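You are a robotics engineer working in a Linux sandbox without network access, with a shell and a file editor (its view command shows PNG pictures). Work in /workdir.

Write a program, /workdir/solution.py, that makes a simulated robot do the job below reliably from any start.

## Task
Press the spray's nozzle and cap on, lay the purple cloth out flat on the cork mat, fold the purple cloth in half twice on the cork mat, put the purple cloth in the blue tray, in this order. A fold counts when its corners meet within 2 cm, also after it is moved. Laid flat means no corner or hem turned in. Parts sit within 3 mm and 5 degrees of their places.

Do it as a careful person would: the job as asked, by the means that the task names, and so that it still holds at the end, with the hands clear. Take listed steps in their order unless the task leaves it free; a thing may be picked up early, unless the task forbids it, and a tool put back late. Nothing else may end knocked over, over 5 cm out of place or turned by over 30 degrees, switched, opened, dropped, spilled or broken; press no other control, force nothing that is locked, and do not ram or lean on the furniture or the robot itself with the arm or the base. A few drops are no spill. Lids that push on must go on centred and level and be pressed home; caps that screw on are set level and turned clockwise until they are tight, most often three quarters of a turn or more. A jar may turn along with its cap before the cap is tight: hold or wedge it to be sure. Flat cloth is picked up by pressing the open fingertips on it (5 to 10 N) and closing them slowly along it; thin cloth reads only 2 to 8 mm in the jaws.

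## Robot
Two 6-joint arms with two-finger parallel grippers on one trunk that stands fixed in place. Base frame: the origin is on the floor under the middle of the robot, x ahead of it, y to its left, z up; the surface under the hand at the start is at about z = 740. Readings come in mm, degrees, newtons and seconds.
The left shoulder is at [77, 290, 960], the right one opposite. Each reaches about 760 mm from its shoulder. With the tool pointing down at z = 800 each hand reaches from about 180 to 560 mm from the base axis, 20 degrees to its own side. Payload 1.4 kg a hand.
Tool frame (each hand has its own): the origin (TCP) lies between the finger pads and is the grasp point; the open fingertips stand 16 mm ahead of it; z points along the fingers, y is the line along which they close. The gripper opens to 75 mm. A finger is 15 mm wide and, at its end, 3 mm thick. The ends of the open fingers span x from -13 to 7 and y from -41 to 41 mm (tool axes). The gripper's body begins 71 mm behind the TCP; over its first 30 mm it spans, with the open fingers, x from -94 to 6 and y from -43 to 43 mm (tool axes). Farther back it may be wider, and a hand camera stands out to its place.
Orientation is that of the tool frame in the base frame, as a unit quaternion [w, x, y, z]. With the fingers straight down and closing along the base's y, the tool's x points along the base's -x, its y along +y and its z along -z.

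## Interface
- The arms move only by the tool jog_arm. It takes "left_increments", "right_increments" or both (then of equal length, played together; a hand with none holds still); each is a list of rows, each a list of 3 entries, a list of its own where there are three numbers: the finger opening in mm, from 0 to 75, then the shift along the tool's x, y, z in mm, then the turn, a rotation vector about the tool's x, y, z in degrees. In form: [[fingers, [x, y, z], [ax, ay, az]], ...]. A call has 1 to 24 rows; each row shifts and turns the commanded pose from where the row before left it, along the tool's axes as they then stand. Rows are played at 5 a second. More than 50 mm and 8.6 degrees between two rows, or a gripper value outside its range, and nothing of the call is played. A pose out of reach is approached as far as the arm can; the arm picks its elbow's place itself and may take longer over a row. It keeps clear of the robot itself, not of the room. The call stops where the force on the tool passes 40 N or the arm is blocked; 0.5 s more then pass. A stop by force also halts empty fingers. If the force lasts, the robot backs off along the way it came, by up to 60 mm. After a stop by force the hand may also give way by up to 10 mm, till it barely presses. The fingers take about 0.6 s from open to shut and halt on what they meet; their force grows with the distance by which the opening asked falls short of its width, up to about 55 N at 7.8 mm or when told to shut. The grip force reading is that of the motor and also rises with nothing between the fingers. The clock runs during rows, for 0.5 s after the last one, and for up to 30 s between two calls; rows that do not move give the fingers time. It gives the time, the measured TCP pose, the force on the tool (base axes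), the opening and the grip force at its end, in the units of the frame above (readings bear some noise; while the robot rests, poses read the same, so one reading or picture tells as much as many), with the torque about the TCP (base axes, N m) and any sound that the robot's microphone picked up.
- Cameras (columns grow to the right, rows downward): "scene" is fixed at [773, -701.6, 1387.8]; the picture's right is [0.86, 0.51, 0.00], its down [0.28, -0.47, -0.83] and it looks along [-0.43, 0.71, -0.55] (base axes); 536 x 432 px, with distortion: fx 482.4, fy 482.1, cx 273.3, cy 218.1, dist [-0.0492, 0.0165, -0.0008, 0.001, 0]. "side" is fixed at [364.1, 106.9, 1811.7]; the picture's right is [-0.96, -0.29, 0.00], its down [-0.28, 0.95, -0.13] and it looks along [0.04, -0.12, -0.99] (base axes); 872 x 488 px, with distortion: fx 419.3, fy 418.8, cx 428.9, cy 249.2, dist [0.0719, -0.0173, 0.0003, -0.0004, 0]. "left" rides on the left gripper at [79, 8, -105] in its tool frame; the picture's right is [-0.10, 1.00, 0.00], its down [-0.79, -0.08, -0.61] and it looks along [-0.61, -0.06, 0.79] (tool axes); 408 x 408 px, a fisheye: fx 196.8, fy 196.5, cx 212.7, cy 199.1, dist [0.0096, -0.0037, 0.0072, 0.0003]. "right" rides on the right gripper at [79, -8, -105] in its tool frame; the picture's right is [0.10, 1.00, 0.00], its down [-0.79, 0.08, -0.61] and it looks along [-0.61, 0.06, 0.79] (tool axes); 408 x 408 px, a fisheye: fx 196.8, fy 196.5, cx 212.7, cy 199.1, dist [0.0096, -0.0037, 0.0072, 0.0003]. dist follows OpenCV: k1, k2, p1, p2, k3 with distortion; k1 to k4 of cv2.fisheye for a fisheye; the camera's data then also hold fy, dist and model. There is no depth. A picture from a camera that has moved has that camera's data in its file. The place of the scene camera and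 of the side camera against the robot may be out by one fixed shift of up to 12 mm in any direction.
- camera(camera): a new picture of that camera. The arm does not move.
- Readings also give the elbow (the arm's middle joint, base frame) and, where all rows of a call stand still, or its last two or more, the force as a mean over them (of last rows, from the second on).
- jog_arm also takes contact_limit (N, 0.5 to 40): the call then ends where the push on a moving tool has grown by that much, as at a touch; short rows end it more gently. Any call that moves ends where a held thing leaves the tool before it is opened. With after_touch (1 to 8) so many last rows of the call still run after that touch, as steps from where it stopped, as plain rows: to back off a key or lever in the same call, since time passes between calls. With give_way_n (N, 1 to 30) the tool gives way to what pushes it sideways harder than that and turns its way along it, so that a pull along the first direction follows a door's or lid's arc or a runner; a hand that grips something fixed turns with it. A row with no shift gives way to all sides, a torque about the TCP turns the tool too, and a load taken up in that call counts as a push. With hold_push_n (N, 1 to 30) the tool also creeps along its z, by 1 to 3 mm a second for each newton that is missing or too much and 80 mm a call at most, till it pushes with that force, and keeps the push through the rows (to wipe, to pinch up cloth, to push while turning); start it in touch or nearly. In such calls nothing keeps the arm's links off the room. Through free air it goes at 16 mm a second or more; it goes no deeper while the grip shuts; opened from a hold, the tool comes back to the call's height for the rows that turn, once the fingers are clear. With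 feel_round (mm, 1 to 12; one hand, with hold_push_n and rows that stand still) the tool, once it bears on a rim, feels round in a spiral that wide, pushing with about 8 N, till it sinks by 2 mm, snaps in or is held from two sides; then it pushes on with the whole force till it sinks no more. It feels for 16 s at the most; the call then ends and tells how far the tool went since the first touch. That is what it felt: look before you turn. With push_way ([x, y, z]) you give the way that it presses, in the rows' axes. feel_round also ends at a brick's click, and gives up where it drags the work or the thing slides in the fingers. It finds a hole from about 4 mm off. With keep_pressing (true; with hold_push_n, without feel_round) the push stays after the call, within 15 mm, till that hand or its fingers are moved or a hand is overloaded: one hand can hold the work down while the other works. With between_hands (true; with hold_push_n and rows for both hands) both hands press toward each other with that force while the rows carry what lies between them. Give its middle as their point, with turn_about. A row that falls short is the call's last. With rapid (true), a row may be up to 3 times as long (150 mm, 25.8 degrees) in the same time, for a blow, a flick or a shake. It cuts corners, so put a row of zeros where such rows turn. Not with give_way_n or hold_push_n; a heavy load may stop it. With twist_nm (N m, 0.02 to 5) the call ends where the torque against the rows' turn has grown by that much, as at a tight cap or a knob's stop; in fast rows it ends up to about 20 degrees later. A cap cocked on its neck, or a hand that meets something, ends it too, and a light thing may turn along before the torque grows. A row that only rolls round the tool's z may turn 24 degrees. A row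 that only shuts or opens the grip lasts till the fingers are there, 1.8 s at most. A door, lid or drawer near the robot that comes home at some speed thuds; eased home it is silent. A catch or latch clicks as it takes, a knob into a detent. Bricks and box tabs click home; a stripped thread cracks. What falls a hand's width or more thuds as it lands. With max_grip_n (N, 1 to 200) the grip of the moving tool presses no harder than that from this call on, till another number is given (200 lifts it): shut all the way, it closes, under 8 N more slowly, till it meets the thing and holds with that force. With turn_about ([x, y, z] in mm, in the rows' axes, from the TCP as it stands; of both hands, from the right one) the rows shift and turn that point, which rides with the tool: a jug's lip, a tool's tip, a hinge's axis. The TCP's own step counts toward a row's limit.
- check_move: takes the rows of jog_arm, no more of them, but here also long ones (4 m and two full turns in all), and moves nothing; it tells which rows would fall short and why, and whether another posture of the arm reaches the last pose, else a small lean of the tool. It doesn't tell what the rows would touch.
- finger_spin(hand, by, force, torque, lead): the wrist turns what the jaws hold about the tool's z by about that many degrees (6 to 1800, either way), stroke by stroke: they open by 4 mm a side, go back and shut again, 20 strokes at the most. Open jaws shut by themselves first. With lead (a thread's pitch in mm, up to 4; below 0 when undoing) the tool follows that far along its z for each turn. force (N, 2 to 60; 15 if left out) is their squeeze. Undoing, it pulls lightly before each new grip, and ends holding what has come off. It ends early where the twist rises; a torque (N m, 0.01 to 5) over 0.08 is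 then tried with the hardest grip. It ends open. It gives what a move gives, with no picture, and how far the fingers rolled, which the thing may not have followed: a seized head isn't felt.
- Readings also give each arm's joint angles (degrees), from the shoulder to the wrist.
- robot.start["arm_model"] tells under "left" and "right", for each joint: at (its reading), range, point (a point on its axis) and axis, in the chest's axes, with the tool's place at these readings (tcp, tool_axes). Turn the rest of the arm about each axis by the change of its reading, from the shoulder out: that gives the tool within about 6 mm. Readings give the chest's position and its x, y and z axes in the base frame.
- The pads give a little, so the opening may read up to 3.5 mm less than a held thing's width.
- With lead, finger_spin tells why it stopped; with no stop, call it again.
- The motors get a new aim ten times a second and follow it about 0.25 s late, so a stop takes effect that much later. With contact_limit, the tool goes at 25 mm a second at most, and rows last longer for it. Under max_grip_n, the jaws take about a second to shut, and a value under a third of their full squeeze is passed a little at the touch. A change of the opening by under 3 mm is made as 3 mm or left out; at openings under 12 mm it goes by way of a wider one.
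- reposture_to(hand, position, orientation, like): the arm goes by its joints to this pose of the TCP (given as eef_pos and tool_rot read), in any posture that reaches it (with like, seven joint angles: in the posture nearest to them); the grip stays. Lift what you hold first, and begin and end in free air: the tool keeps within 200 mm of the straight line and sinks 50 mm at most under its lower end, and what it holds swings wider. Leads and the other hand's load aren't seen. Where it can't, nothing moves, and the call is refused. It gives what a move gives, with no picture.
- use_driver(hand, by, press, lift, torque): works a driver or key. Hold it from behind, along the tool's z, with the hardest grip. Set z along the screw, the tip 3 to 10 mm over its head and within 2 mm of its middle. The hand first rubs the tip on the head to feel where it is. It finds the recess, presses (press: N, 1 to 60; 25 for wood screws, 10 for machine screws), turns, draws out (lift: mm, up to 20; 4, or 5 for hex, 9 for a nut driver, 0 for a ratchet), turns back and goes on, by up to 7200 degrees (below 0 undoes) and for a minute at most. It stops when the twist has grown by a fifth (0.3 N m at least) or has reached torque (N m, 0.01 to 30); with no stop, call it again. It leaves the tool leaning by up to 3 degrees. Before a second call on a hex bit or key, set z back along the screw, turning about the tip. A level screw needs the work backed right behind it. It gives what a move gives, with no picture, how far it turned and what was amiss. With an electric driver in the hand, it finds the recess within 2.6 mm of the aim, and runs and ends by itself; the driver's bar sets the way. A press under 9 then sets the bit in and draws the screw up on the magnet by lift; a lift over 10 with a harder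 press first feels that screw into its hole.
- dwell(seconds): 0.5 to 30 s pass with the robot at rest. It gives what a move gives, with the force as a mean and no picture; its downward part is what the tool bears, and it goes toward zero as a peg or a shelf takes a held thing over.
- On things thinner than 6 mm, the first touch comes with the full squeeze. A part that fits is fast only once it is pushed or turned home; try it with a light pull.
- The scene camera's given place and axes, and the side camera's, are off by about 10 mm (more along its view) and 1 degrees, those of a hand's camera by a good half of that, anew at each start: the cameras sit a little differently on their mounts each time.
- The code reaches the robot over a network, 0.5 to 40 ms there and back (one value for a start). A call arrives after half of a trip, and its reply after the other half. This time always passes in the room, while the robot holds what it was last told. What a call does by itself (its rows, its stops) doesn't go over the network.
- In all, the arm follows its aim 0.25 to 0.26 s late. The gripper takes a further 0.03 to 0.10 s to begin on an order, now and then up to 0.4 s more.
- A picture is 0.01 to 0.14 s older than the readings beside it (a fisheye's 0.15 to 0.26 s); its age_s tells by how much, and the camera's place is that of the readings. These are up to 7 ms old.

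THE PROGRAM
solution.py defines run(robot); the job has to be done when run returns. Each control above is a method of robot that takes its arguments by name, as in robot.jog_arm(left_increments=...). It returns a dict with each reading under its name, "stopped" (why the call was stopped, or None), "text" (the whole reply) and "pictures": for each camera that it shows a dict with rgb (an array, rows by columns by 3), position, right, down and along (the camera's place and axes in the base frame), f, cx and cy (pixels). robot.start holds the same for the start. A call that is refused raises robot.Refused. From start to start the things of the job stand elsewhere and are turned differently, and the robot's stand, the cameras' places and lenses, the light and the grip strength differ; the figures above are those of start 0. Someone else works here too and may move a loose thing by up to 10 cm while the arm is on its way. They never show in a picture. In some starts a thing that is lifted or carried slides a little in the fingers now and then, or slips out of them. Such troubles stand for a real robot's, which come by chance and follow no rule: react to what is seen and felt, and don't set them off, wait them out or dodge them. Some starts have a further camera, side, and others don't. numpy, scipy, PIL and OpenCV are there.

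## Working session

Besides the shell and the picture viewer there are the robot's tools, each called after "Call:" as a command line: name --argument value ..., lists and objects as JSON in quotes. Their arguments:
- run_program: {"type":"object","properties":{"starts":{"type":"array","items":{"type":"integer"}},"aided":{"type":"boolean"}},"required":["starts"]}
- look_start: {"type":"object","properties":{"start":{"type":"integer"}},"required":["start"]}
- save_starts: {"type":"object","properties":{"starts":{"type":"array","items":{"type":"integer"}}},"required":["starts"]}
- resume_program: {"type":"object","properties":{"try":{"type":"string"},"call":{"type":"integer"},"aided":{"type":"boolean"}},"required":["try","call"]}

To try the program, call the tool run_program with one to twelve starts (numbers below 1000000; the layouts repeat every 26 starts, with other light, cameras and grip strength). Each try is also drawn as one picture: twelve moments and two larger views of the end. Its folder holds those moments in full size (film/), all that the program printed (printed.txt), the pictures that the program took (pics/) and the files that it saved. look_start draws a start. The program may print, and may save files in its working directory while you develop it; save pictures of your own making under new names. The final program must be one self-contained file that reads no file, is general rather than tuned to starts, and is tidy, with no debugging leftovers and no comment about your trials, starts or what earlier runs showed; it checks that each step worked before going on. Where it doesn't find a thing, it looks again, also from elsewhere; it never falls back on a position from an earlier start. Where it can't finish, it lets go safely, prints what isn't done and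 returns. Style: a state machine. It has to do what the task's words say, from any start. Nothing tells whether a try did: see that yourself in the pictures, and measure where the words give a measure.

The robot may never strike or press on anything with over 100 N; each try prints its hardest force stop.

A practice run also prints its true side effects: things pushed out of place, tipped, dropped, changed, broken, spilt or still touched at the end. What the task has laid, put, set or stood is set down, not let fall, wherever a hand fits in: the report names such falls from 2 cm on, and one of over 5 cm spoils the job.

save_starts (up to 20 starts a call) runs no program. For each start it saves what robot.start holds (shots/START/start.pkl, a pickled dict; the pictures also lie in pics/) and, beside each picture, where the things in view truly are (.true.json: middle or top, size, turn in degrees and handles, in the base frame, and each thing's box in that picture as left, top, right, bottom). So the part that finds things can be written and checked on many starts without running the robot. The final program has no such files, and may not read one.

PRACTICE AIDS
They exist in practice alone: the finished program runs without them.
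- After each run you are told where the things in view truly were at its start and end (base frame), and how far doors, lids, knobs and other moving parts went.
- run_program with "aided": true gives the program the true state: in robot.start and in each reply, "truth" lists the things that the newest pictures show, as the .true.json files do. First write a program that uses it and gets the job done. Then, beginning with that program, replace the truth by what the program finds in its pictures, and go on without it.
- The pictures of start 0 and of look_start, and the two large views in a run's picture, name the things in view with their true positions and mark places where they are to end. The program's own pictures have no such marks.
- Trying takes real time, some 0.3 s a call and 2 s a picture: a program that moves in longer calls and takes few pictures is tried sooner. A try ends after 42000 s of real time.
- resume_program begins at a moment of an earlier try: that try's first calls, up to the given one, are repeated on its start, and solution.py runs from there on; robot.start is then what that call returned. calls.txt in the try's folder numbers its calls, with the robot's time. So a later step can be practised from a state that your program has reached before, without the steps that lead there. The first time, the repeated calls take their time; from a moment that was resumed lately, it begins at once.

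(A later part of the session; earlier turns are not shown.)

```bash
cd /workdir && cat src/fold.py
```

```text
# ---------------------------------------------------------------- folding and stowing
# For a fold, corners are taken by their edges, led over an arc and laid on the other corners.

class Hold:
    """A corner of the cloth, from which one edge runs along a way and the other to a side.

    To take it, one finger pins the cloth at some depth while the other rakes the edge that lies across the way toward it."""

    OUTSIDE, inset, turn = 10.0, 14.0, 0.0

    def __init__(self, corner, way, side, depth):
        self.corner, self.way, self.side, self.depth = corner, way, side, depth

    @classmethod
    def on(cls, quad, way, side, depth):
        """The hold at that corner of a quadrangle whose edges run nearest to a way and a side."""
        axis = np.abs(unit(quad.ways) @ way).argmax() % 2
        line = unit(quad.ways[axis] - quad.ways[axis + 2])
        way = line * np.sign(line @ way)
        side = np.cross(UP, way) * np.sign(np.cross(UP, way) @ side)
        return cls(quad.corners[(quad.corners @ (way + side)).argmin()], way, side, depth)

    @property
    def pin(self):
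        return self.corner + self.way * self.depth + self.side * self.inset

    def grid(self, onward, aside):
        """Points on the mat at distances from the corner; rows run along the way."""
        return at_height(self.corner, MAT_Z + 2.0) + onward[:, None, None] * self.way + aside[None, :, None] * self.side

    def sight(self, views, sideways=True, reach=70.0):
        """Put the corner where views show it, within reach of where it was taken to be."""
        steps = np.arange(-reach, reach + 20.0)
        grid = self.grid(steps, steps)
        cloth, ground = (np.max([view.sample(kind(view.image), grid) for view in views], axis=0) for kind in (purple, bare))
        patches = blobs(ndimage.binary_opening((cloth > 0.5) & (ground < 0.5), iterations=2), 400)
        if not patches:
            raise Failed("the cloth's corner is not to be seen")
        cells = np.argwhere(patches[0])
        tip, edges = cells[cells.sum(1).argmin()], []
        for axis in (0, 1):
            lines = np.arange(tip[1 - axis] + 6, min(tip[1 - axis] + 30, len(steps)))
            edges.append(np.median(patches[0].argmax(axis)[lines]) if len(lines) else tip[axis])
        onward, aside = (tip + edges) / 2.0 + steps[0] - 0.5
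        self.corner = self.corner + onward * self.way + aside * self.side * sideways
        tag(views[-1], 'corner'); log('   corner', ints([onward, aside]), at_corner(self))


def rake_postures(holds):
    """Postures with level jaws that close along the holds' ways."""
    tilts = np.arange(-35.0, 56.0, 2.5)
    options = {arm: np.vstack([tool_axes(np.full_like(tilts, heading(hold.way) + turn), tilts) for turn in (-90.0, 90.0)])
               for arm, hold in holds.items()}
    yaws = {arm: heading(-options[arm][..., 0]) for arm in holds}
    costs = {arm: np.tile((tilts - 12.0) ** 2 / 40.0, 2) + 0.2 * np.abs(wrap(yaws[arm] - outward(arm, hold.pin)))
             + 1000.0 * (np.abs(wrap(yaws[arm] - hold.turn + arm.kin.sign * 25.0)) > 105.0) for arm, hold in holds.items()}
    spots = {arm: hold.pin - hold.way * hold.depth * 0.7 for arm, hold in holds.items()}
    return spots, *best_postures(spots, options, costs, (0.0, 60.0))


def rake(rig, holds, postures, dip, push, clear=14.0, lead=2.0):
    """Press the fingertips down, the raking one a dip lower, and shut the jaws toward the pins.

    The hand leads against the finger's friction, and presses less as the jaws come together."""
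    def pose(arm, opening, height, ahead=0.0, share=1.0):
        way = holds[arm].way
        axes = from_rotvec(np.cross(way, UP) * np.degrees(share * dip / max(opening, 16.0))) @ postures[arm]
        return tip_pose(holds[arm].pin + way * (ahead - opening / 2.0) + UP * (height - dip / 2.0), axes)

    def command(arm, goal, force):
        give = arm.kin.deflection(arm.q, arm.LINK_GIVE + arm.MOTOR_GIVE) * -force
        (point, axes), (aim, aim_axes) = hovers[arm], arm.aimed
        return goal[0] + aim - point + give[:3], from_rotvec(give[3:]) @ aim_axes @ axes.T @ goal[1]

    first = max(hold.depth + hold.OUTSIDE for hold in holds.values())
    hovers = {arm: pose(arm, first, clear) for arm in holds}
    rig.play({arm: path(arm.aimed, hovers[arm], 15.0) + [None] for arm in holds}, dict.fromkeys(holds, [first]))
    for _ in range(2):
        settle(rig, hovers)
    rows = [(first, height, 0.0, 1.0, push * share) for height, share in zip([7.0] + [2.0] * 5, (0.0, 0.0, 0.5, 1.0, 1.0, 1.0))]
    for k, opening in enumerate(np.linspace(first, SHUT, 10)[1:]):
        share = np.interp(opening, (4.0, 16.0), (0.25, 1.0))
        rows.append((opening, 2.0, lead * min(k + 1, 3) * share, share, push * share))
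    rig.play({arm: [command(arm, pose(arm, *row[:4]), row[4]) for row in rows] + [None] * 3 for arm in holds},
             dict.fromkeys(holds, [row[0] for row in rows]), exact=True, max_grip_n=200.0)
    log('   rake', [(arm.side[0], h.depth, yt(postures[arm]), ints(rot(2, -heading(h.way)) @ (tip_of(arm.pose) - h.pin)), arm.width, round(arm.force[2])) for arm, h in holds.items()])


def take(rig, seen, holds, layers=1):
    """Look at corners from close by, take them and lift them a little. A hand that gets nothing tries again, farther in."""
    empty = holds
    for views in (seen.views, [], []):
        spots, postures, cost = rake_postures(empty)
        if cost > 1000.0:
            raise Failed("the cloth's corners are out of reach")
        for arm, view in hover(rig, seen, spots, postures).items():
            holds[arm].sight(views + [view], bool(views), 28.0 if views else 45.0)
        rake(rig, empty, postures, PAR['dips'][layers - 1], PAR['pushes'][layers - 1], lead=PAR['leads'][layers - 1])
        rig.play({arm: path(arm.pose, (arm.point + UP * 14.0 + hold.way * PAR['slack'][layers - 1], arm.axes)) for arm, hold in empty.items()})
        held('taken', holds)
        empty = {arm: hold for arm, hold in holds.items() if arm not in holding(rig)}
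        if not empty:
            return
        for arm, hold in empty.items():
            arm.fingers(30.0, 3)
            hold.depth += 4.0
    raise Failed("the fingers did not get the cloth")


def let_fall(rig, ways, opening, heights=(0.0, 0.0), sweep=0.0):
    """Open the jaws forward along ways, level them, and sweep on, so that the rear finger lays the held edges over.

    The heights, over the mat, are that of the sweep and the least for the front finger."""
    plans = {}
    for arm, way in ways.items():
        start, first = tip_of(arm.aimed), arm.aimed[1]
        front = first[:, 1] * np.sign(first[:, 1] @ way)
        lean = -np.degrees(np.arcsin(front[2]))
        rows = [(width, 0.0, 0.0) for width in np.linspace(SHUT, opening, 5)[1:]] + [(opening, share, 0.0) for share in (0.25, 0.5, 0.75, 1.0)]
        rows += [(opening, 1.0, onward) for onward in np.linspace(0.0, sweep, 7)[1:]] * (sweep > 0.0)
        plans[arm] = []
        for width, share, onward in rows:
            turn = leaning(np.eye(3), way, -share * np.clip(lean, 0.0, 33.0))
            reach = turn @ front * width
            rear = max(start[2] + share * (MAT_Z + heights[0] - start[2]) * (sweep > 0.0), MAT_Z + heights[1] - reach[2])
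            plans[arm].append(tip_pose(at_height(start, rear) + way * onward + reach / 2.0, turn @ first))
    rig.play(plans, dict.fromkeys(ways, [row[0] for row in rows]))
    rise(rig, list(ways), UP * 50.0)


def put_back(rig, arm, hold):
    """Lay a corner down where it was taken."""
    rig.play({arm: path(arm.aimed, tip_pose(hold.pin + UP * 10.0, arm.aimed[1]), 12.0)})
    let_fall(rig, {arm: -hold.way}, 24.0)
    lying('put', {arm: hold})


def take_pair(rig, seen, hold):
    """Take two corners that lie on each other with the right hand. The left hand's camera shows if the lower one stays behind."""
    arm = rig.right
    for _ in range(4):
        take(rig, seen, {arm: hold}, 2)
        rise(rig, [arm], UP * 30.0 + hold.way * PAR['slack'][2])
        glide(rig, {rig.left: (hold.corner + vec(-60.0, 200.0, 190.0), tool_axes(-50.0, 15.0))})
        view, spots = rig.left.glimpse(), hold.grid(np.arange(14.0, 36.0), np.arange(6.0, 26.0))
        cloth, ground = (np.mean(view.sample(kind(view.image), spots) > 0.5) for kind in (purple, bare))
        lying('far', {arm: Hold.on(Quad(seen), -hold.way, hold.side, 0.)}, False); tag(view, 'under'); log('   under', round(float(cloth), 2), round(float(ground), 2)); held('lifted', {arm: hold})
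        if arm in holding(rig) and ground >= cloth:
            return
        put_back(rig, arm, hold)
        hold.depth += PAR['more2']
    raise Failed("the fingers did not get both layers")


def leaning(axes, way, degrees):
    """A posture leaned so that the hand's body leads along a way."""
    return from_rotvec(np.cross(UP, way) * degrees) @ axes


def fold_away(rig, holds, goals, pull):
    """Draw the cloth nearer by its held near corners, and lay these on the far ones."""
    def go(starts, ends, stages, step=16.0):
        """Stages are shares of the ways from starts to ends, heights and leans."""
        carry(rig, {arm: [starts[arm] + (ends[arm] - starts[arm]) * share + UP * height for share, height, _ in stages] for arm in holds},
              {arm: [leaning(postures[arm], -back, lean) for *_, lean in stages] for arm in holds}, step)

    def ends():
        return {arm: goal.pin - goal.way * PAR['overs'][0] for arm, goal in goals.items()}

    postures = {arm: tool_axes(heading(-arm.axes[:, 0]), 12.0) for arm in holds}
    first = {arm: at_height(tip_of(arm.pose), MAT_Z) for arm in holds}
    back = -sum(hold.way for hold in holds.values()) / 2.0
    level = np.clip(min(point[0] for point in first.values()) - 235.0, 0.0, pull)
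    starts, top = {arm: point + back * level for arm, point in first.items()}, max(22.0, np.sqrt((pull - level) * 330.0))
    go(first, starts, [(0.03, 22.0, 0.0), (0.35, 22.0, 0.0), (0.7, 22.0, 0.0), (1.0, 22.0, 0.0), (1.0, top, 0.0)], 14.0)
    for goal in goals.values():
        goal.corner = goal.corner + back * max(pull - 15.0, 0.0)
    held('pulled', holds); lying('far', goals, False)
    go(starts, ends(), [(0.04, max(35.0, top), 0.0), (0.2, max(70.0, top), 0.0), (0.42, max(115.0, top), 0.0), (0.6, 98.0, 0.0), (0.74, 70.0, 0.0)])
    for arm, goal in goals.items():
        goal.sight([arm.glimpse()])
    height, lean = PAR['hx'], PAR['lean1']
    go(starts, ends(), [(0.9, height + 22.0, lean), (1.0, height, lean)], 10.0)
    settle(rig, {arm: tip_pose(end + UP * height, arm.aimed[1]) for arm, end in ends().items()})
    lying('down', goals, False)
    let_fall(rig, {arm: -goal.way for arm, goal in goals.items()}, *PAR['fall1'])
    lying('laid', goals)


def fold_across(rig, hold, goal):
    """Lay the held end of the once folded cloth on its other end.

    The hand swings low and wide about the loose end of the new crease, so that the rest of the flap rolls over after it.
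    A stage is the hand's bearing from there, its height, its distance against that at the start, and its turn, lean and added tilt."""
    arm = rig.right
    start, end = at_height(tip_of(arm.pose), MAT_Z), goal.pin - goal.way * PAR['overs'][1] - goal.side * PAR['out2']
    first, middle = np.degrees(np.arcsin(-arm.axes[2, 0])), (start + end) / 2.0
    leans = np.arange(PAR['lean2'], -11.0, -5.0)
    last = np.array([leaning(tool_axes(heading(hold.way) + 90.0, first - 15.0), hold.way, lean) for lean in leans])
    most = leans[(strain(arm, *tip_pose(end + UP * 14.0, last)) + np.arange(len(leans)) * 10.0).argmin()]
    log('   lean', most)
    for stages in PAR['arc2']:
        points, postures = [], []
        for bearing, height, share, turn, lean, tilt in stages:
            level = np.sqrt(share ** 2 - (max(height - 14.0, 0.0) / norm(start - middle)) ** 2)
            points.append(middle + rot(2, bearing) @ (start - middle) * level + UP * height)
            postures.append(rot(2, turn) @ leaning(tool_axes(heading(hold.way) + 90.0, first + tilt), hold.way, min(lean, most)))
        carry(rig, {arm: points}, {arm: postures}, 13.0)
        both('arc', arm, hold, goal, postures[-1])
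    settle(rig, {arm: tip_pose(points[-1], arm.aimed[1])})
    lying('down', {arm: goal}, False)
    let_fall(rig, {arm: hold.way}, *PAR['fall2'])
    lying('laid', {arm: goal})


def crease_postures(tips, way, tilt, further=()):
    """Postures for pinching at spots with the jaws closing exactly along a way."""
    postures, cost = pinch_postures({arm: (tip, way, *further) for arm, tip in tips.items()}, 3.0, tilt)
    if cost > 1000.0:
        raise Failed("the cloth's middle is out of reach")
    return {arm: rot(2, wrap(2.0 * (heading(way) - heading(axes[:, 1]))) / 2.0) @ axes for arm, axes in postures.items()}


def over_tray(rig, sights):
    """Views by the left hand's camera from places (x, y from the mat's middle) and yaws, one after the other."""
    for x, y, yaw in sights:
        pose = vec(min(rig.mat.centre[0], 500.0) + x, rig.mat.centre[1] + y, 1000.0), tool_axes(yaw, 35.0)
        glide(rig, {rig.left: pose, rig.right: home(rig.right)}, {rig.left: [OPEN]})
        yield rig.left.look()


def find_tray(rig):
    """Place the tray by the left hand's camera and the fixed ones, from as many places as it takes."""
    views = [view for view in map(rig.look, rig.fixed) if view.placed]
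    for view in over_tray(rig, [(0.0, 260.0, 15.0), (-60.0, 300.0, 0.0), (20.0, 150.0, 40.0)]):
        views.append(view)
        tray = Tray.find([view], rig.mat) or Tray.find(views, rig.mat)
        if tray is not None:
            return tray
    raise Failed("the tray is not to be seen")


def pinch_crease(rig, seen, arm, offset):
    """Take the twice folded cloth by its last crease, at an offset from the middle toward the loose end. Returns the way that it faces.

    One finger pins the cloth while the other rakes the crease toward it."""
    quad, inside, outside = Quad(seen), PAR['in3'], 12.0
    side = np.cross(quad.ways, UP)[:, 1].argmax()
    way, spot = unit(np.cross(quad.ways[side], UP)), quad.corners[side] + quad.ways[side] / 2.0 - offset * unit(quad.ways[side])
    tips = {arm: seen.points[norm(seen.points - spot).argmin()] - way * (inside - outside) / 2.0}
    postures = {arm: tool_axes(heading(way) - 90.0, 25.0)}
    if strain(arm, *tip_pose(tips[arm], postures[arm])) > 1000.0:
        postures = crease_postures(tips, way, 25.0)
    hover(rig, seen, tips, postures)
    lower(rig, tips, postures, inside + outside, 22.0, 2)
    stroke(rig, {arm: -way * (inside + outside) / 2.0}, (inside + outside, SHUT), 8.0)
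    check_grip(rig, [arm], inside + outside)
    stack('rake', arm)
    return way


def tow(rig, arm, way, offset):
    """Draw the folded cloth, low and crease first, over the tray's rim, and lay it down inside.

    Held off its middle, it trails at a slant. The hand sets out and arrives along that slant, so that the cloth ends square in the tray."""
    slant = rot(2, -np.degrees(np.arctan2(offset, 62.0)))
    lane, end = slant @ rig.tray.axes[:, 1], rig.tray.centre + rig.tray.axes @ vec(offset - 16.0, 62.0, 0.0)
    start, rim = tip_of(arm.aimed), end - lane * 165.0
    t = np.linspace(0.0, 1.0, 9)[1:, None]
    curve = (1 - t) ** 3 * start + 3 * t * (1 - t) ** 2 * (start + slant @ way * 30.0) + 3 * t ** 2 * (1 - t) * (rim - lane * 60.0) + t ** 3 * rim
    points = [at_height(point, MAT_Z + height) for point, height in zip(curve, PAR['h3'])]
    points += [end - lane * short + UP * height for short, height in PAR['prof3']]
    yaws = heading(np.vstack([slant @ way, np.diff([start] + points, axis=0)]) @ slant) - 90.0
    yaws = ndimage.gaussian_filter1d(yaws, 1.5, mode="nearest")[1:]
    wishes = [leaning(tool_axes(0.7 * yaw, np.clip((norm((point - arm.kin.base)[:2]) - 470.0) / 4.2, 25.0, 52.0)), way, PAR['lean3'])
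              for point, yaw in zip(points, yaws)]
    for part in (slice(0, 4), slice(4, 8), slice(8, 10), slice(10, 12)):
        carry(rig, {arm: points[part]}, {arm: wishes[part]}, 14.0)
        stack('tow', arm)
    let_fall(rig, {arm: rig.tray.axes[:, 1]}, *PAR['fall3'])
    stack('free', arm)


def eye_on(rig, point, bearing, elevation, distance=170.0):
    """A view of a point from as near as a hand's camera gets to a bearing and an elevation, or None."""
    options = []
    for arm in rig.arms:
        mount = arm.model.camera_mount()[0]
        for turn, more, farther in ((0, 0, 0), (-15, 0, 0), (15, 0, 0), (0, 15, 0), (0, 0, 60), (-30, 0, 40), (30, 0, 40), (0, 15, 90)):
            way = along(bearing + turn) * np.cos(np.radians(elevation + more)) + UP * np.sin(np.radians(elevation + more))
            points, sight = point + way * (distance + farther) - POSTURES @ mount, -way @ POSTURES
            cost = strain(arm, points, POSTURES, (0.0, -30.0)) + abs(turn) + more + 0.3 * farther + 0.1 * np.abs(TILTS - 20.0)
            cost += 40.0 * np.abs(sight[:, 1]) + 1000.0 * ((sight[:, 0] < -0.45) | (sight[:, 0] > 0.2) | (sight[:, 2] < 0.7))
            options.append((cost.min(), arm, points[cost.argmin()], POSTURES[cost.argmin()]))
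    cost, arm, *pose = min(options, key=lambda option: option[0])
    if cost > 1000.0:
        return None
    glide(rig, {each: pose if each is arm else home(each) for each in rig.arms}, {arm: [OPEN]})
    return arm.look()
```

```bash
cd /workdir && cat src/job.py src/main.py src/exp_tow.py
```

```text
# ---------------------------------------------------------------- the job

class Job:
    """The state machine. Each state does one step, checks it and returns the next state."""

    # Places over the mat's middle (x, y outward, z) and postures (yaw, tilt, lean) from which a hand sees the mat.
    SIGHTS = [(-80, 250, 250, -20, 0, 0), (-20, 150, 200, -60, 15, 0), (40, 130, 185, 20, 25, 10), (-60, 110, 130, -90, -15, 10),
              (-60, 120, 230, 40, -10, -15), (60, 200, 220, -30, 35, 0), (-110, 170, 185, -30, 10, -20)]
    # Places (x, y from the mat's middle) and postures (yaw, tilt) from which the right hand sees the spray's parts.
    LOOKOUTS = [(-150, -230, -15, 0), (-40, -330, 35, 20), (0, -150, -45, 20), (60, -200, -10, 35), (-100, -100, 0, 10),
                (-100, -380, 60, -5), (-140, -140, -70, -15)]

    def __init__(self, robot):
        self.rig = Rig(robot)
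        self.left, self.right = self.rig.arms
        self.loose = [Nozzle, Cap]
        self.bottle = self.part = self.seen = self.hold = self.goal = None
        self.held_last, self.areas = [], []
        self.visits, self.recheck = {}, self.locate_tray

    def count(self, name, most):
        """Count one more go at something, and give up if there have been too many."""
        self.visits[name] = self.visits.get(name, 0) + 1
        if self.visits[name] > most:
            raise GiveUp(f"{name} did not work in {most} goes")
        return self.visits[name]

    def calibrate(self):
        """Find the mat, and fit both arms' models and the fixed cameras to it."""
        rig = self.rig
        self.count("finding the mat", 3)
        rig.mat = Mat.find([View(rig.picture(name)) for name in rig.fixed])
        if rig.mat is None:
            raise Failed("the mat is not to be seen")
        middle = vec(np.clip(rig.mat.centre[0], 420.0, 470.0), *rig.mat.centre[1:])
        glide(rig, {arm: home(arm) for arm in rig.arms}, {arm: [OPEN] for arm in rig.arms})
        for arm in rig.arms:
            side = arm.kin.sign
            for x, y, z, yaw, tilt, lean in self.SIGHTS:
                pose = middle + vec(x, side * y, z), tool_axes(side * yaw, tilt, side * lean)
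                if arm.margin(*pose) > 2.0:
                    glide(rig, {arm: pose})
                    arm.look()
            glide(rig, {arm: home(arm)})
            if len(arm.model.poses) < 4:
                raise Failed(f"the {arm.side} hand's camera does not show the mat")
        return self.find_parts

    def find_parts(self):
        """Look over the bench for the bottle and the loose parts."""
        rig, arm, kind = self.rig, self.right, self.loose[0]
        go = self.count(f"putting the {kind.name} on", 9)
        views = [rig.look("scene")]
        views = views if rig.fixed["scene"] is not None else []
        wanted = [each for each in (Cap, Bottle, Nozzle) if each in self.loose + [Bottle] and not isinstance(arm.held, each)]
        rig.posts = {}
        for x, y, yaw, tilt in self.LOOKOUTS:
            pose = vec(max(min(rig.mat.centre[0], 500.0) + x, 290.0), rig.mat.centre[1] + y, 985.0), tool_axes(yaw, tilt)
            if strain(arm, *pose) < 1000.0:
                glide(rig, {arm: pose}, None if arm.held else {arm: [OPEN]})
                views.append(arm.look())
            if len(views) > 3:
                found = {}
                for each in wanted:
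                    found[each] = each.find(views, rig.mat, [part for part in found.values() if part])
                if all(found.values()):
                    break
        st('found', 'bottle', 'nozzle', 'cap')
        rig.posts = {part.name: part.post for part in found.values() if part}
        if found[Bottle] is None:
            raise Failed("the bottle is not to be seen standing on the bench")
        self.bottle, self.part = found[Bottle], found.get(kind)
        self.bottle.orient(views)
        return self.push_part if arm.held else self.inspect_part if self.part else self.check_part

    def inspect_part(self):
        """See from close by how the part rests."""
        arm, part, views = self.right, self.part, []
        out = outward(arm, part.centre)
        for turn in (-35.0, 35.0, None, 90.0, -90.0):
            turn = wrap(2.0 * (heading(self.part.axis) - out)) / 2.0 if turn is None else turn
            views.append(peek(arm, part.centre, out + turn))
            if len(views) > 1:
                self.part = type(part).rested(views, self.rig.mat, part.centre, (3.5, 1.5, 0.5, 0.2))
                log('   inspect', self.part.centre, self.part.axis, [round(self.part.agreement(view), 2) for view in views])
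                st('seen', part.name)
                if max(self.part.agreement(view) for view in views[-2:]) < 0.6:
                    raise Failed(f"the {part.name} is not where it was seen")
                if self.part.orient(views):
                    self.rig.posts[part.name] = self.part.post
                    return self.take_part if self.part.axis[2] < -0.7 else self.turn_part
        raise Failed(f"the {part.name}'s open end is not to be seen")

    def turn_part(self):
        self.count(f"standing the {self.part.name} up", 8)
        self.part = turn_over(self.right, self.part)
        return self.inspect_part

    def take_part(self):
        """Pick the standing part up with a tilt of the hand that also suits the push."""
        arm, part = self.right, self.part
        picks = grasp_poses(arm, part, FINE)[1] + 0.1 * np.abs(wrap(FINE_YAWS - outward(arm, part.centre)))
        puts = pressing_costs(arm, self.bottle, part.seat + part.hold, FINE)
        costs = picks + puts.reshape(-1, 72).min(1).repeat(72) + np.abs(FINE_TILTS - 10.0)
        log('   take', yt(FINE[costs.argmin()]), costs.min(), picks[costs.argmin()])
        awkward = costs.min() > puts.min() + 100.0 or FINE_TILTS[costs.argmin()] > max(FINE_TILTS[puts.argmin()], 10.0) + 6.0
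        if awkward and norm(part.centre - free_spot(self.rig, part)) > 80.0:
            self.count(f"fetching the {part.name}", 4)
            grasp(arm, part, FINE[(picks + np.abs(FINE_TILTS - 10.0)).argmin()])
            self.part = type(part)(put_aside(arm) + UP * part.height)
            return self.inspect_part
        grasp(arm, part, FINE[costs.argmin()])
        return self.push_part

    def push_part(self):
        if not push_on(self.right, self.bottle):
            put_aside(self.right)
            raise Failed("the part did not go on the bottle")
        let_go(self.right)
        return self.check_part

    def check_part(self):
        """Measure how high the part sits on the bottle."""
        arm, bottle, kind = self.right, self.bottle, self.loose[0]
        views = [peek(arm, bottle.foot + UP * 80.0, outward(arm, bottle.centre) + turn) for turn in (55.0, -55.0)]
        bottle.fit(views, (3.0, 1.0, 0.3, 0.1))
        self.rig.posts["bottle"] = bottle.post
        seat = bottle.foot + UP * (kind.seat + kind.length / 2)
        part = kind(seat + UP * 8.0, -UP).fit(views, (3.5, 1.0, 0.3, 0.1), [UP])
        proud = part.centre[2] - seat[2]
        log('RESULT', kind.name, part.centre - seat, [round(each.agreement(view), 2) for view in views for each in (part, bottle)])
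        st('end', kind.name, 'bottle')
        if max(part.agreement(view) for view in views) < 0.45:
            raise Failed(f"the {kind.name} is not on the bottle")
        if proud > 1.8 and self.count(f"pressing the {kind.name} home", 99) <= 3:
            press_home(arm, bottle, kind)
            return self.check_part
        if proud > 3.0:
            raise GiveUp(f"the {kind.name} sits {proud:.0f} mm too high")
        self.loose.pop(0)
        return self.find_parts if self.loose else self.locate_tray

    def locate_tray(self):
        self.count("finding the tray", 4)
        self.rig.tray = find_tray(self.rig)
        return self.look_at_cloth

    def shun_bottle(self, margin):
        place, radius, top = self.bottle.post
        self.rig.posts = {"bottle": (place, radius + margin, top + margin / 2.0 - Cap.length),
                          "cap": (place, Cap.radius + margin, top + margin / 2.0)}

    def on_mat(self, points):
        return (np.abs(self.rig.mat.local(points)) < MAT_HALF + 2.0).all()

    def near_holds(self, quad):
        return {arm: Hold.on(quad, along(0.0), along(-90.0 * arm.kin.sign), PAR['depth1']) for arm in self.rig.arms}

    def look_at_cloth(self):
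        """Tell from the cloth's outline whether it lies flat on the mat, or else how to open it further."""
        self.count("laying the cloth flat", 70)
        self.recheck = self.look_at_cloth
        self.shun_bottle(22.0)
        seen = self.seen = survey(self.rig)
        quad = Quad(seen)
        show(seen, quad, 'look')
        leeway = min(sum(area > 0.9 for area in self.areas), 3)
        straight = quad.sides.min() > SIDE - 20.0 - leeway and max(quad.gaps.max(), quad.wobble) < 13.5 + leeway / 2.0
        if straight and seen.area > 0.928 - 0.003 * leeway and self.on_mat(quad.corners) and rake_postures(self.near_holds(quad))[2] < 1000.0:
            self.held_last, self.areas = [], []
            return self.fold_first
        self.areas.append(seen.area)
        stuck = len(self.areas) > 4 and max(self.areas[-4:]) < min(max(self.areas[:-4]) + 0.03, 0.88)
        away = np.abs(self.rig.mat.local(seen.centre)).max() > 170.0
        return self.fetch_cloth if stuck or away else self.spread_cloth

    def fetch_cloth(self):
        """Bring the cloth to the mat with one hand, which also shakes its folds out."""
        self.held_last, self.areas = [], []
        fetch(self.rig, self.seen, sorted(self.seen.corners, key=lambda corner: norm(corner.point - self.rig.mat.centre) + corner.angle))
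        return self.look_at_cloth

    def spread_cloth(self):
        """Spread the cloth from two corners. While it stays doubled, pinch farther in, which takes the upper layer alone."""
        doubled = len(self.areas) > 1 and self.areas[-1] < min(self.areas[-2] + 0.05, 0.72)
        draw('spread')
        if doubled:
            return self.spread_from(self.seen.corners, 46.0, 44.0)
        return self.spread_from(self.seen.corners, *((20.0, 36.0) if self.seen.area > 0.66 else (26.0, 44.0)), self.seen.area > PAR['rakefrom'])

    def spread_from(self, corners, depth, opening, by_edges=False):
        rig = self.rig
        grips = choose_grips(rig, self.seen, corners, self.held_last, depth, by_edges)
        if grips is None:
            return self.fetch_cloth
        unlike, tips, postures, holds = grips
        mark(tips, unlike, holds)
        self.held_last = list(tips.values())
        if holds:
            self.held_last = spread_by_edges(rig, self.seen, holds)
        else:
            self.held_last = spread_by_pinches(rig, self.seen, tips, postures, opening)
        return self.look_at_cloth

    def fold_first(self):
        """Fold the near edge onto the far one, and leave the strip at the near side of the mat."""
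        rig, quad = self.rig, Quad(self.seen)
        self.count("folding the cloth", 14)
        before(); draw('fold1')
        self.shun_bottle(8.0)
        bottom = Hold.on(quad, along(-90.0), along(180.0), PAR['pre'])
        if PAR['pre'] and strain(self.left, *tip_pose(bottom.pin, tool_axes(0.0, 35.0))) < 1000.0:
            take(rig, self.seen, {self.left: bottom})
            put_back(rig, self.left, bottom)
        holds = self.near_holds(quad)
        take(rig, self.seen, holds)
        goals = {arm: Hold.on(quad, along(180.0), hold.side, hold.depth) for arm, hold in holds.items()}
        fold_away(rig, holds, goals, max(quad.corners[:, 0].max() - strip_edge(rig), 0.0))
        return self.check_first

    def check_first(self):
        """Where one half juts out beyond the other, the outline is wider or longer than half the cloth."""
        self.recheck = self.check_first
        self.seen = survey(self.rig)
        quad = Quad(self.seen)
        show(self.seen, quad, 'fold1')
        short, long = np.sort(quad.sides).reshape(2, 2)
        if not (self.on_mat(quad.corners) and 135.0 < short[0] and short[1] < PAR['short'] and SIDE - 14.0 < long[0] and long[1] < SIDE + PAR['long']):
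            return self.start_over("the first fold's corners do not meet", self.open_strip)
        return self.take_end

    def open_strip(self):
        """Spread the once folded cloth from the corners of its upper half."""
        return self.spread_from([corner for corner in self.seen.corners if corner.point[0] > self.seen.centre[0]], 36.0, 44.0)

    def open_square(self):
        """Shake the twice folded cloth out from the loose corner of its top layer."""
        loose = along(-45.0)
        fetch(self.rig, self.seen, sorted(self.seen.corners, key=lambda corner: -corner.point @ loose), 42.0)
        return self.look_at_cloth

    def take_end(self):
        """Take the strip's left end by its loose corners."""
        draw('fold2')
        self.hold, self.goal = (Hold.on(Quad(self.seen), along(way), along(180.0), PAR['depth2']) for way in (-90.0, 90.0))
        self.goal.sight(self.seen.views)
        take_pair(self.rig, self.seen, self.hold)
        self.goal.depth = self.hold.depth
        return self.fold_second

    def fold_second(self):
        """Fold the strip's left end onto its right one."""
        fold_across(self.rig, self.hold, self.goal)
        return self.check_second

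    def neat(self, quad):
        """Whether an outline is that of four layers with their corners together."""
        return 128.0 < quad.sides.min() and quad.sides.max() < PAR['quarter']

    def check_second(self):
        self.recheck = self.check_second
        self.seen = survey(self.rig)
        quad = Quad(self.seen)
        show(self.seen, quad, 'fold2')
        if not (self.on_mat(quad.corners) and self.neat(quad)):
            return self.start_over("the second fold's corners do not meet", self.open_square)
        return self.stow_cloth

    def stow_cloth(self):
        rig = self.rig
        self.count("putting the cloth in the tray", 10)
        rig.tray = find_tray(rig)
        draw('stow')
        offset = np.clip(750.0 - rig.tray.centre[0], 15.0, PAR['g3'])
        tow(rig, self.left, pinch_crease(rig, self.seen, self.left, offset), offset)
        return self.check_tray

    def check_tray(self):
        """See that the cloth lies inside the tray and is still folded."""
        rig = self.rig
        self.recheck = self.check_tray
        views = list(over_tray(rig, [(30.0, 230.0, 25.0), (20.0, 370.0, -10.0)]))
        seen = outline_in(views, self.seen.plan, Tray.FLOOR + 3.0)
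        if seen is None:
            return self.start_over("the cloth is not in the tray", self.look_at_cloth)
        self.seen = seen
        quad = Quad(seen)
        show(seen, quad, 'tray')
        if np.abs(rig.tray.local(seen.points)).max() > Tray.HALF + 4.0 or not self.neat(quad):
            return self.start_over("the cloth does not lie folded in the tray", self.open_square)
        return self.finish

    def start_over(self, reason, state):
        print(f"{reason}: laying it out again")
        self.held_last, self.areas, self.recheck = [], [], self.look_at_cloth
        return state

    def finish(self):
        glide(self.rig, {arm: home(arm) for arm in self.rig.arms})
        print("The nozzle and the cap are on, and the cloth lies in the tray, folded twice.")

    def recover(self):
        """Get the hands clear after a step that did not work, and start again from what is to be seen."""
        rig = self.rig
        if rig.mat is None:
            return self.calibrate
        if not self.loose:
            self.put_cloth_down()
        for arm in rig.arms:
            if arm.held is None and arm.width < 30.0:
                arm.fingers(arm.width + 20.0, 3)
            if arm.point[2] < 940.0:
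                arm.move(at_height(arm.point, min(arm.point[2] + 100.0, 950.0)), arm.axes, step=15.0)
        return self.find_parts if self.loose else self.recheck

    def put_cloth_down(self):
        """Lay down a cloth that is still held."""
        arms = holding(self.rig)
        if len(arms) == 2:
            self.rig.play({arm: path(arm.aimed, tip_pose(at_height(tip_of(arm.aimed), MAT_Z + 25.0), arm.aimed[1]), 20.0) for arm in arms})
            release(self.rig, arms)
        elif arms:
            other = self.left if arms[0] is self.right else self.right
            glide(self.rig, {other: home(other)}, {other: [OPEN]})
            drape(self.rig, arms[0])

    def stand_down(self, reason):
        """Let go of everything safely and tell what is left undone."""
        try:
            if self.right.held is not None:
                put_aside(self.right)
            self.recover()
        except (Failed, self.rig.robot.Refused) as trouble:
            print(f"The hands could not be got clear: {trouble}")
        undone = [f"the {kind.name} is not on" for kind in self.loose] + ["the cloth does not lie folded twice in the tray"]
        print(f"Not done: {', '.join(undone)} ({reason}).")


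def run(robot):
    job = Job(robot)
    state = job.calibrate
    try:
        while state is not None:
            try:
                state = state()
            except (Failed, robot.Refused) as trouble:
                print(f"{state.__name__}: {trouble}")
                job.count("recovering", 60)
                state = job.recover
    except GiveUp as reason:
        job.stand_down(reason)
def nip(rig, seen, arm, edge, way):
    inside, outside = PAR['in3'], 16.0
    tips = {arm: edge - way * (inside - outside) / 2.0}
    postures = {arm: tool_axes(heading(way) - 90.0, PAR['tilt3'])}
    if strain(arm, *tip_pose(tips[arm], postures[arm])) > 1000.0:
        postures = crease_postures(tips, way, PAR['tilt3'])
    hover(rig, seen, tips, postures)
    lower(rig, tips, postures, inside + outside, 26.0, 2)
    stack('before', arm)
    stroke(rig, {arm: -way * ((inside + outside) / 2.0 + PAR['lead3'])}, (inside + outside, SHUT), PAR['push3'])
    log('   stroked', ints(rot(2, -heading(-way)) @ (tip_of(arm.pose) - edge + way * inside)))
    check_grip(rig, [arm], inside + outside)
    stack('rake', arm)

def pinch_crease(rig, seen, arm, offset):
    quad = Quad(seen)
    side = np.cross(quad.ways, UP)[:, 1].argmax()
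    way, spot = unit(np.cross(quad.ways[side], UP)), quad.corners[side] + quad.ways[side] / 2.0 - offset * unit(quad.ways[side])
    nip(rig, seen, arm, seen.points[norm(seen.points - spot).argmin()], way)
    return way

def tow_apex(rig, seen, arm):
    hold = Hold.on(Quad(seen), along(0.0), along(-90.0), 0.0)
    lead = -unit(hold.way + hold.side)
    nip(rig, seen, arm, seen.points[(seen.points @ lead).argmax()], lead)
    start, last = at_height(tip_of(arm.aimed), MAT_Z), along(PAR['last3'])
    end = at_height(rig.tray.centre, MAT_Z) + last * 75.0
    t = np.linspace(0.0, 1.0, 60)[:, None]
    rim = end - last * 200.0
    curve = (1 - t) ** 3 * start + 3 * t * (1 - t) ** 2 * (start + along(heading(lead) - 40.0) * 110.0) + 3 * t ** 2 * (1 - t) * (rim - along(PAR['last3'] - 25.0) * 80.0) + t ** 3 * rim
    way = np.vstack([curve, rim + (end - rim) * t[1:]])
    steps = np.diff(way, axis=0)
    turns = [heading(lead)]
    for step in steps:
        turns.append(turns[-1] + np.degrees(np.cross(along(turns[-1]), step)[2] / 125.0))
    left = np.r_[np.cumsum(norm(steps)[::-1])[::-1], 0.0]
    marks = np.r_[np.linspace(left[0], 200.0, 9)[1:], 150.0, 100.0, 58.0, 22.0, 0.0]
    picks = np.abs(left[:, None] - marks).argmin(0)
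    heights = np.interp(marks, [0.0, 22.0, 58.0, 110.0, 270.0, 380.0], [14.0, 30.0, 46.0, 56.0, 56.0, 22.0])
    points = [at_height(way[k], MAT_Z + h) for k, h in zip(picks, heights)]
    log('   turns', ints(np.array(turns)[picks]))
    wishes = [tool_axes(turns[k] - 90.0, np.clip((norm((point - arm.kin.base)[:2]) - 470.0) / 4.2, 12.0, 52.0)) for point, k in zip(points, picks)]
    for part in (slice(0, 2), slice(2, 5), slice(5, 8), slice(8, 10), slice(10, 13)):
        carry(rig, {arm: points[part]}, {arm: wishes[part]}, 14.0)
        stack('tow', arm)
    let_fall(rig, {arm: last}, *PAR['fall3'])
    stack('free', arm)

def stack(tag,arm):
    if MATTRUE[0] is None: return log('   ',tag,ytl(arm.axes))
    W[0].rig.look('scene').tag=tag; C=tc(); (a,b),(c,d)=LAST['prs']; C=C[[a,b,d,c]]
    R=rot(2,-45.-heading(C.mean(0)-tw('cloth')))
    log('   ',tag,f'w{arm.width}',ytl(arm.axes),'turn',int(heading(C.mean(0)-tw('cloth'))+45),'DAB-C',*[ints(R@(p-C[3])) for p in C[:3]],'max',int(norm(C[:,None]-C).max()))

def stow_cloth(self):
    rig = self.rig
    self.count("putting the cloth in the tray", 10)
    if rig.tray is None or PAR['refind']: rig.tray = find_tray(rig)
    draw('stow')
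    offset = np.clip(750.0 - rig.tray.centre[0], 15.0, PAR['g3'])
    if PAR['how3'] == 'apex': tow_apex(rig, self.seen, self.left)
    else: tow(rig, self.left, pinch_crease(rig, self.seen, self.left, offset), offset)
    return self.check_tray
Job.stow_cloth = stow_cloth
PAR.update(push3=8.,lead3=0.,refind=0,tilt3=12.,last3=48.)
```

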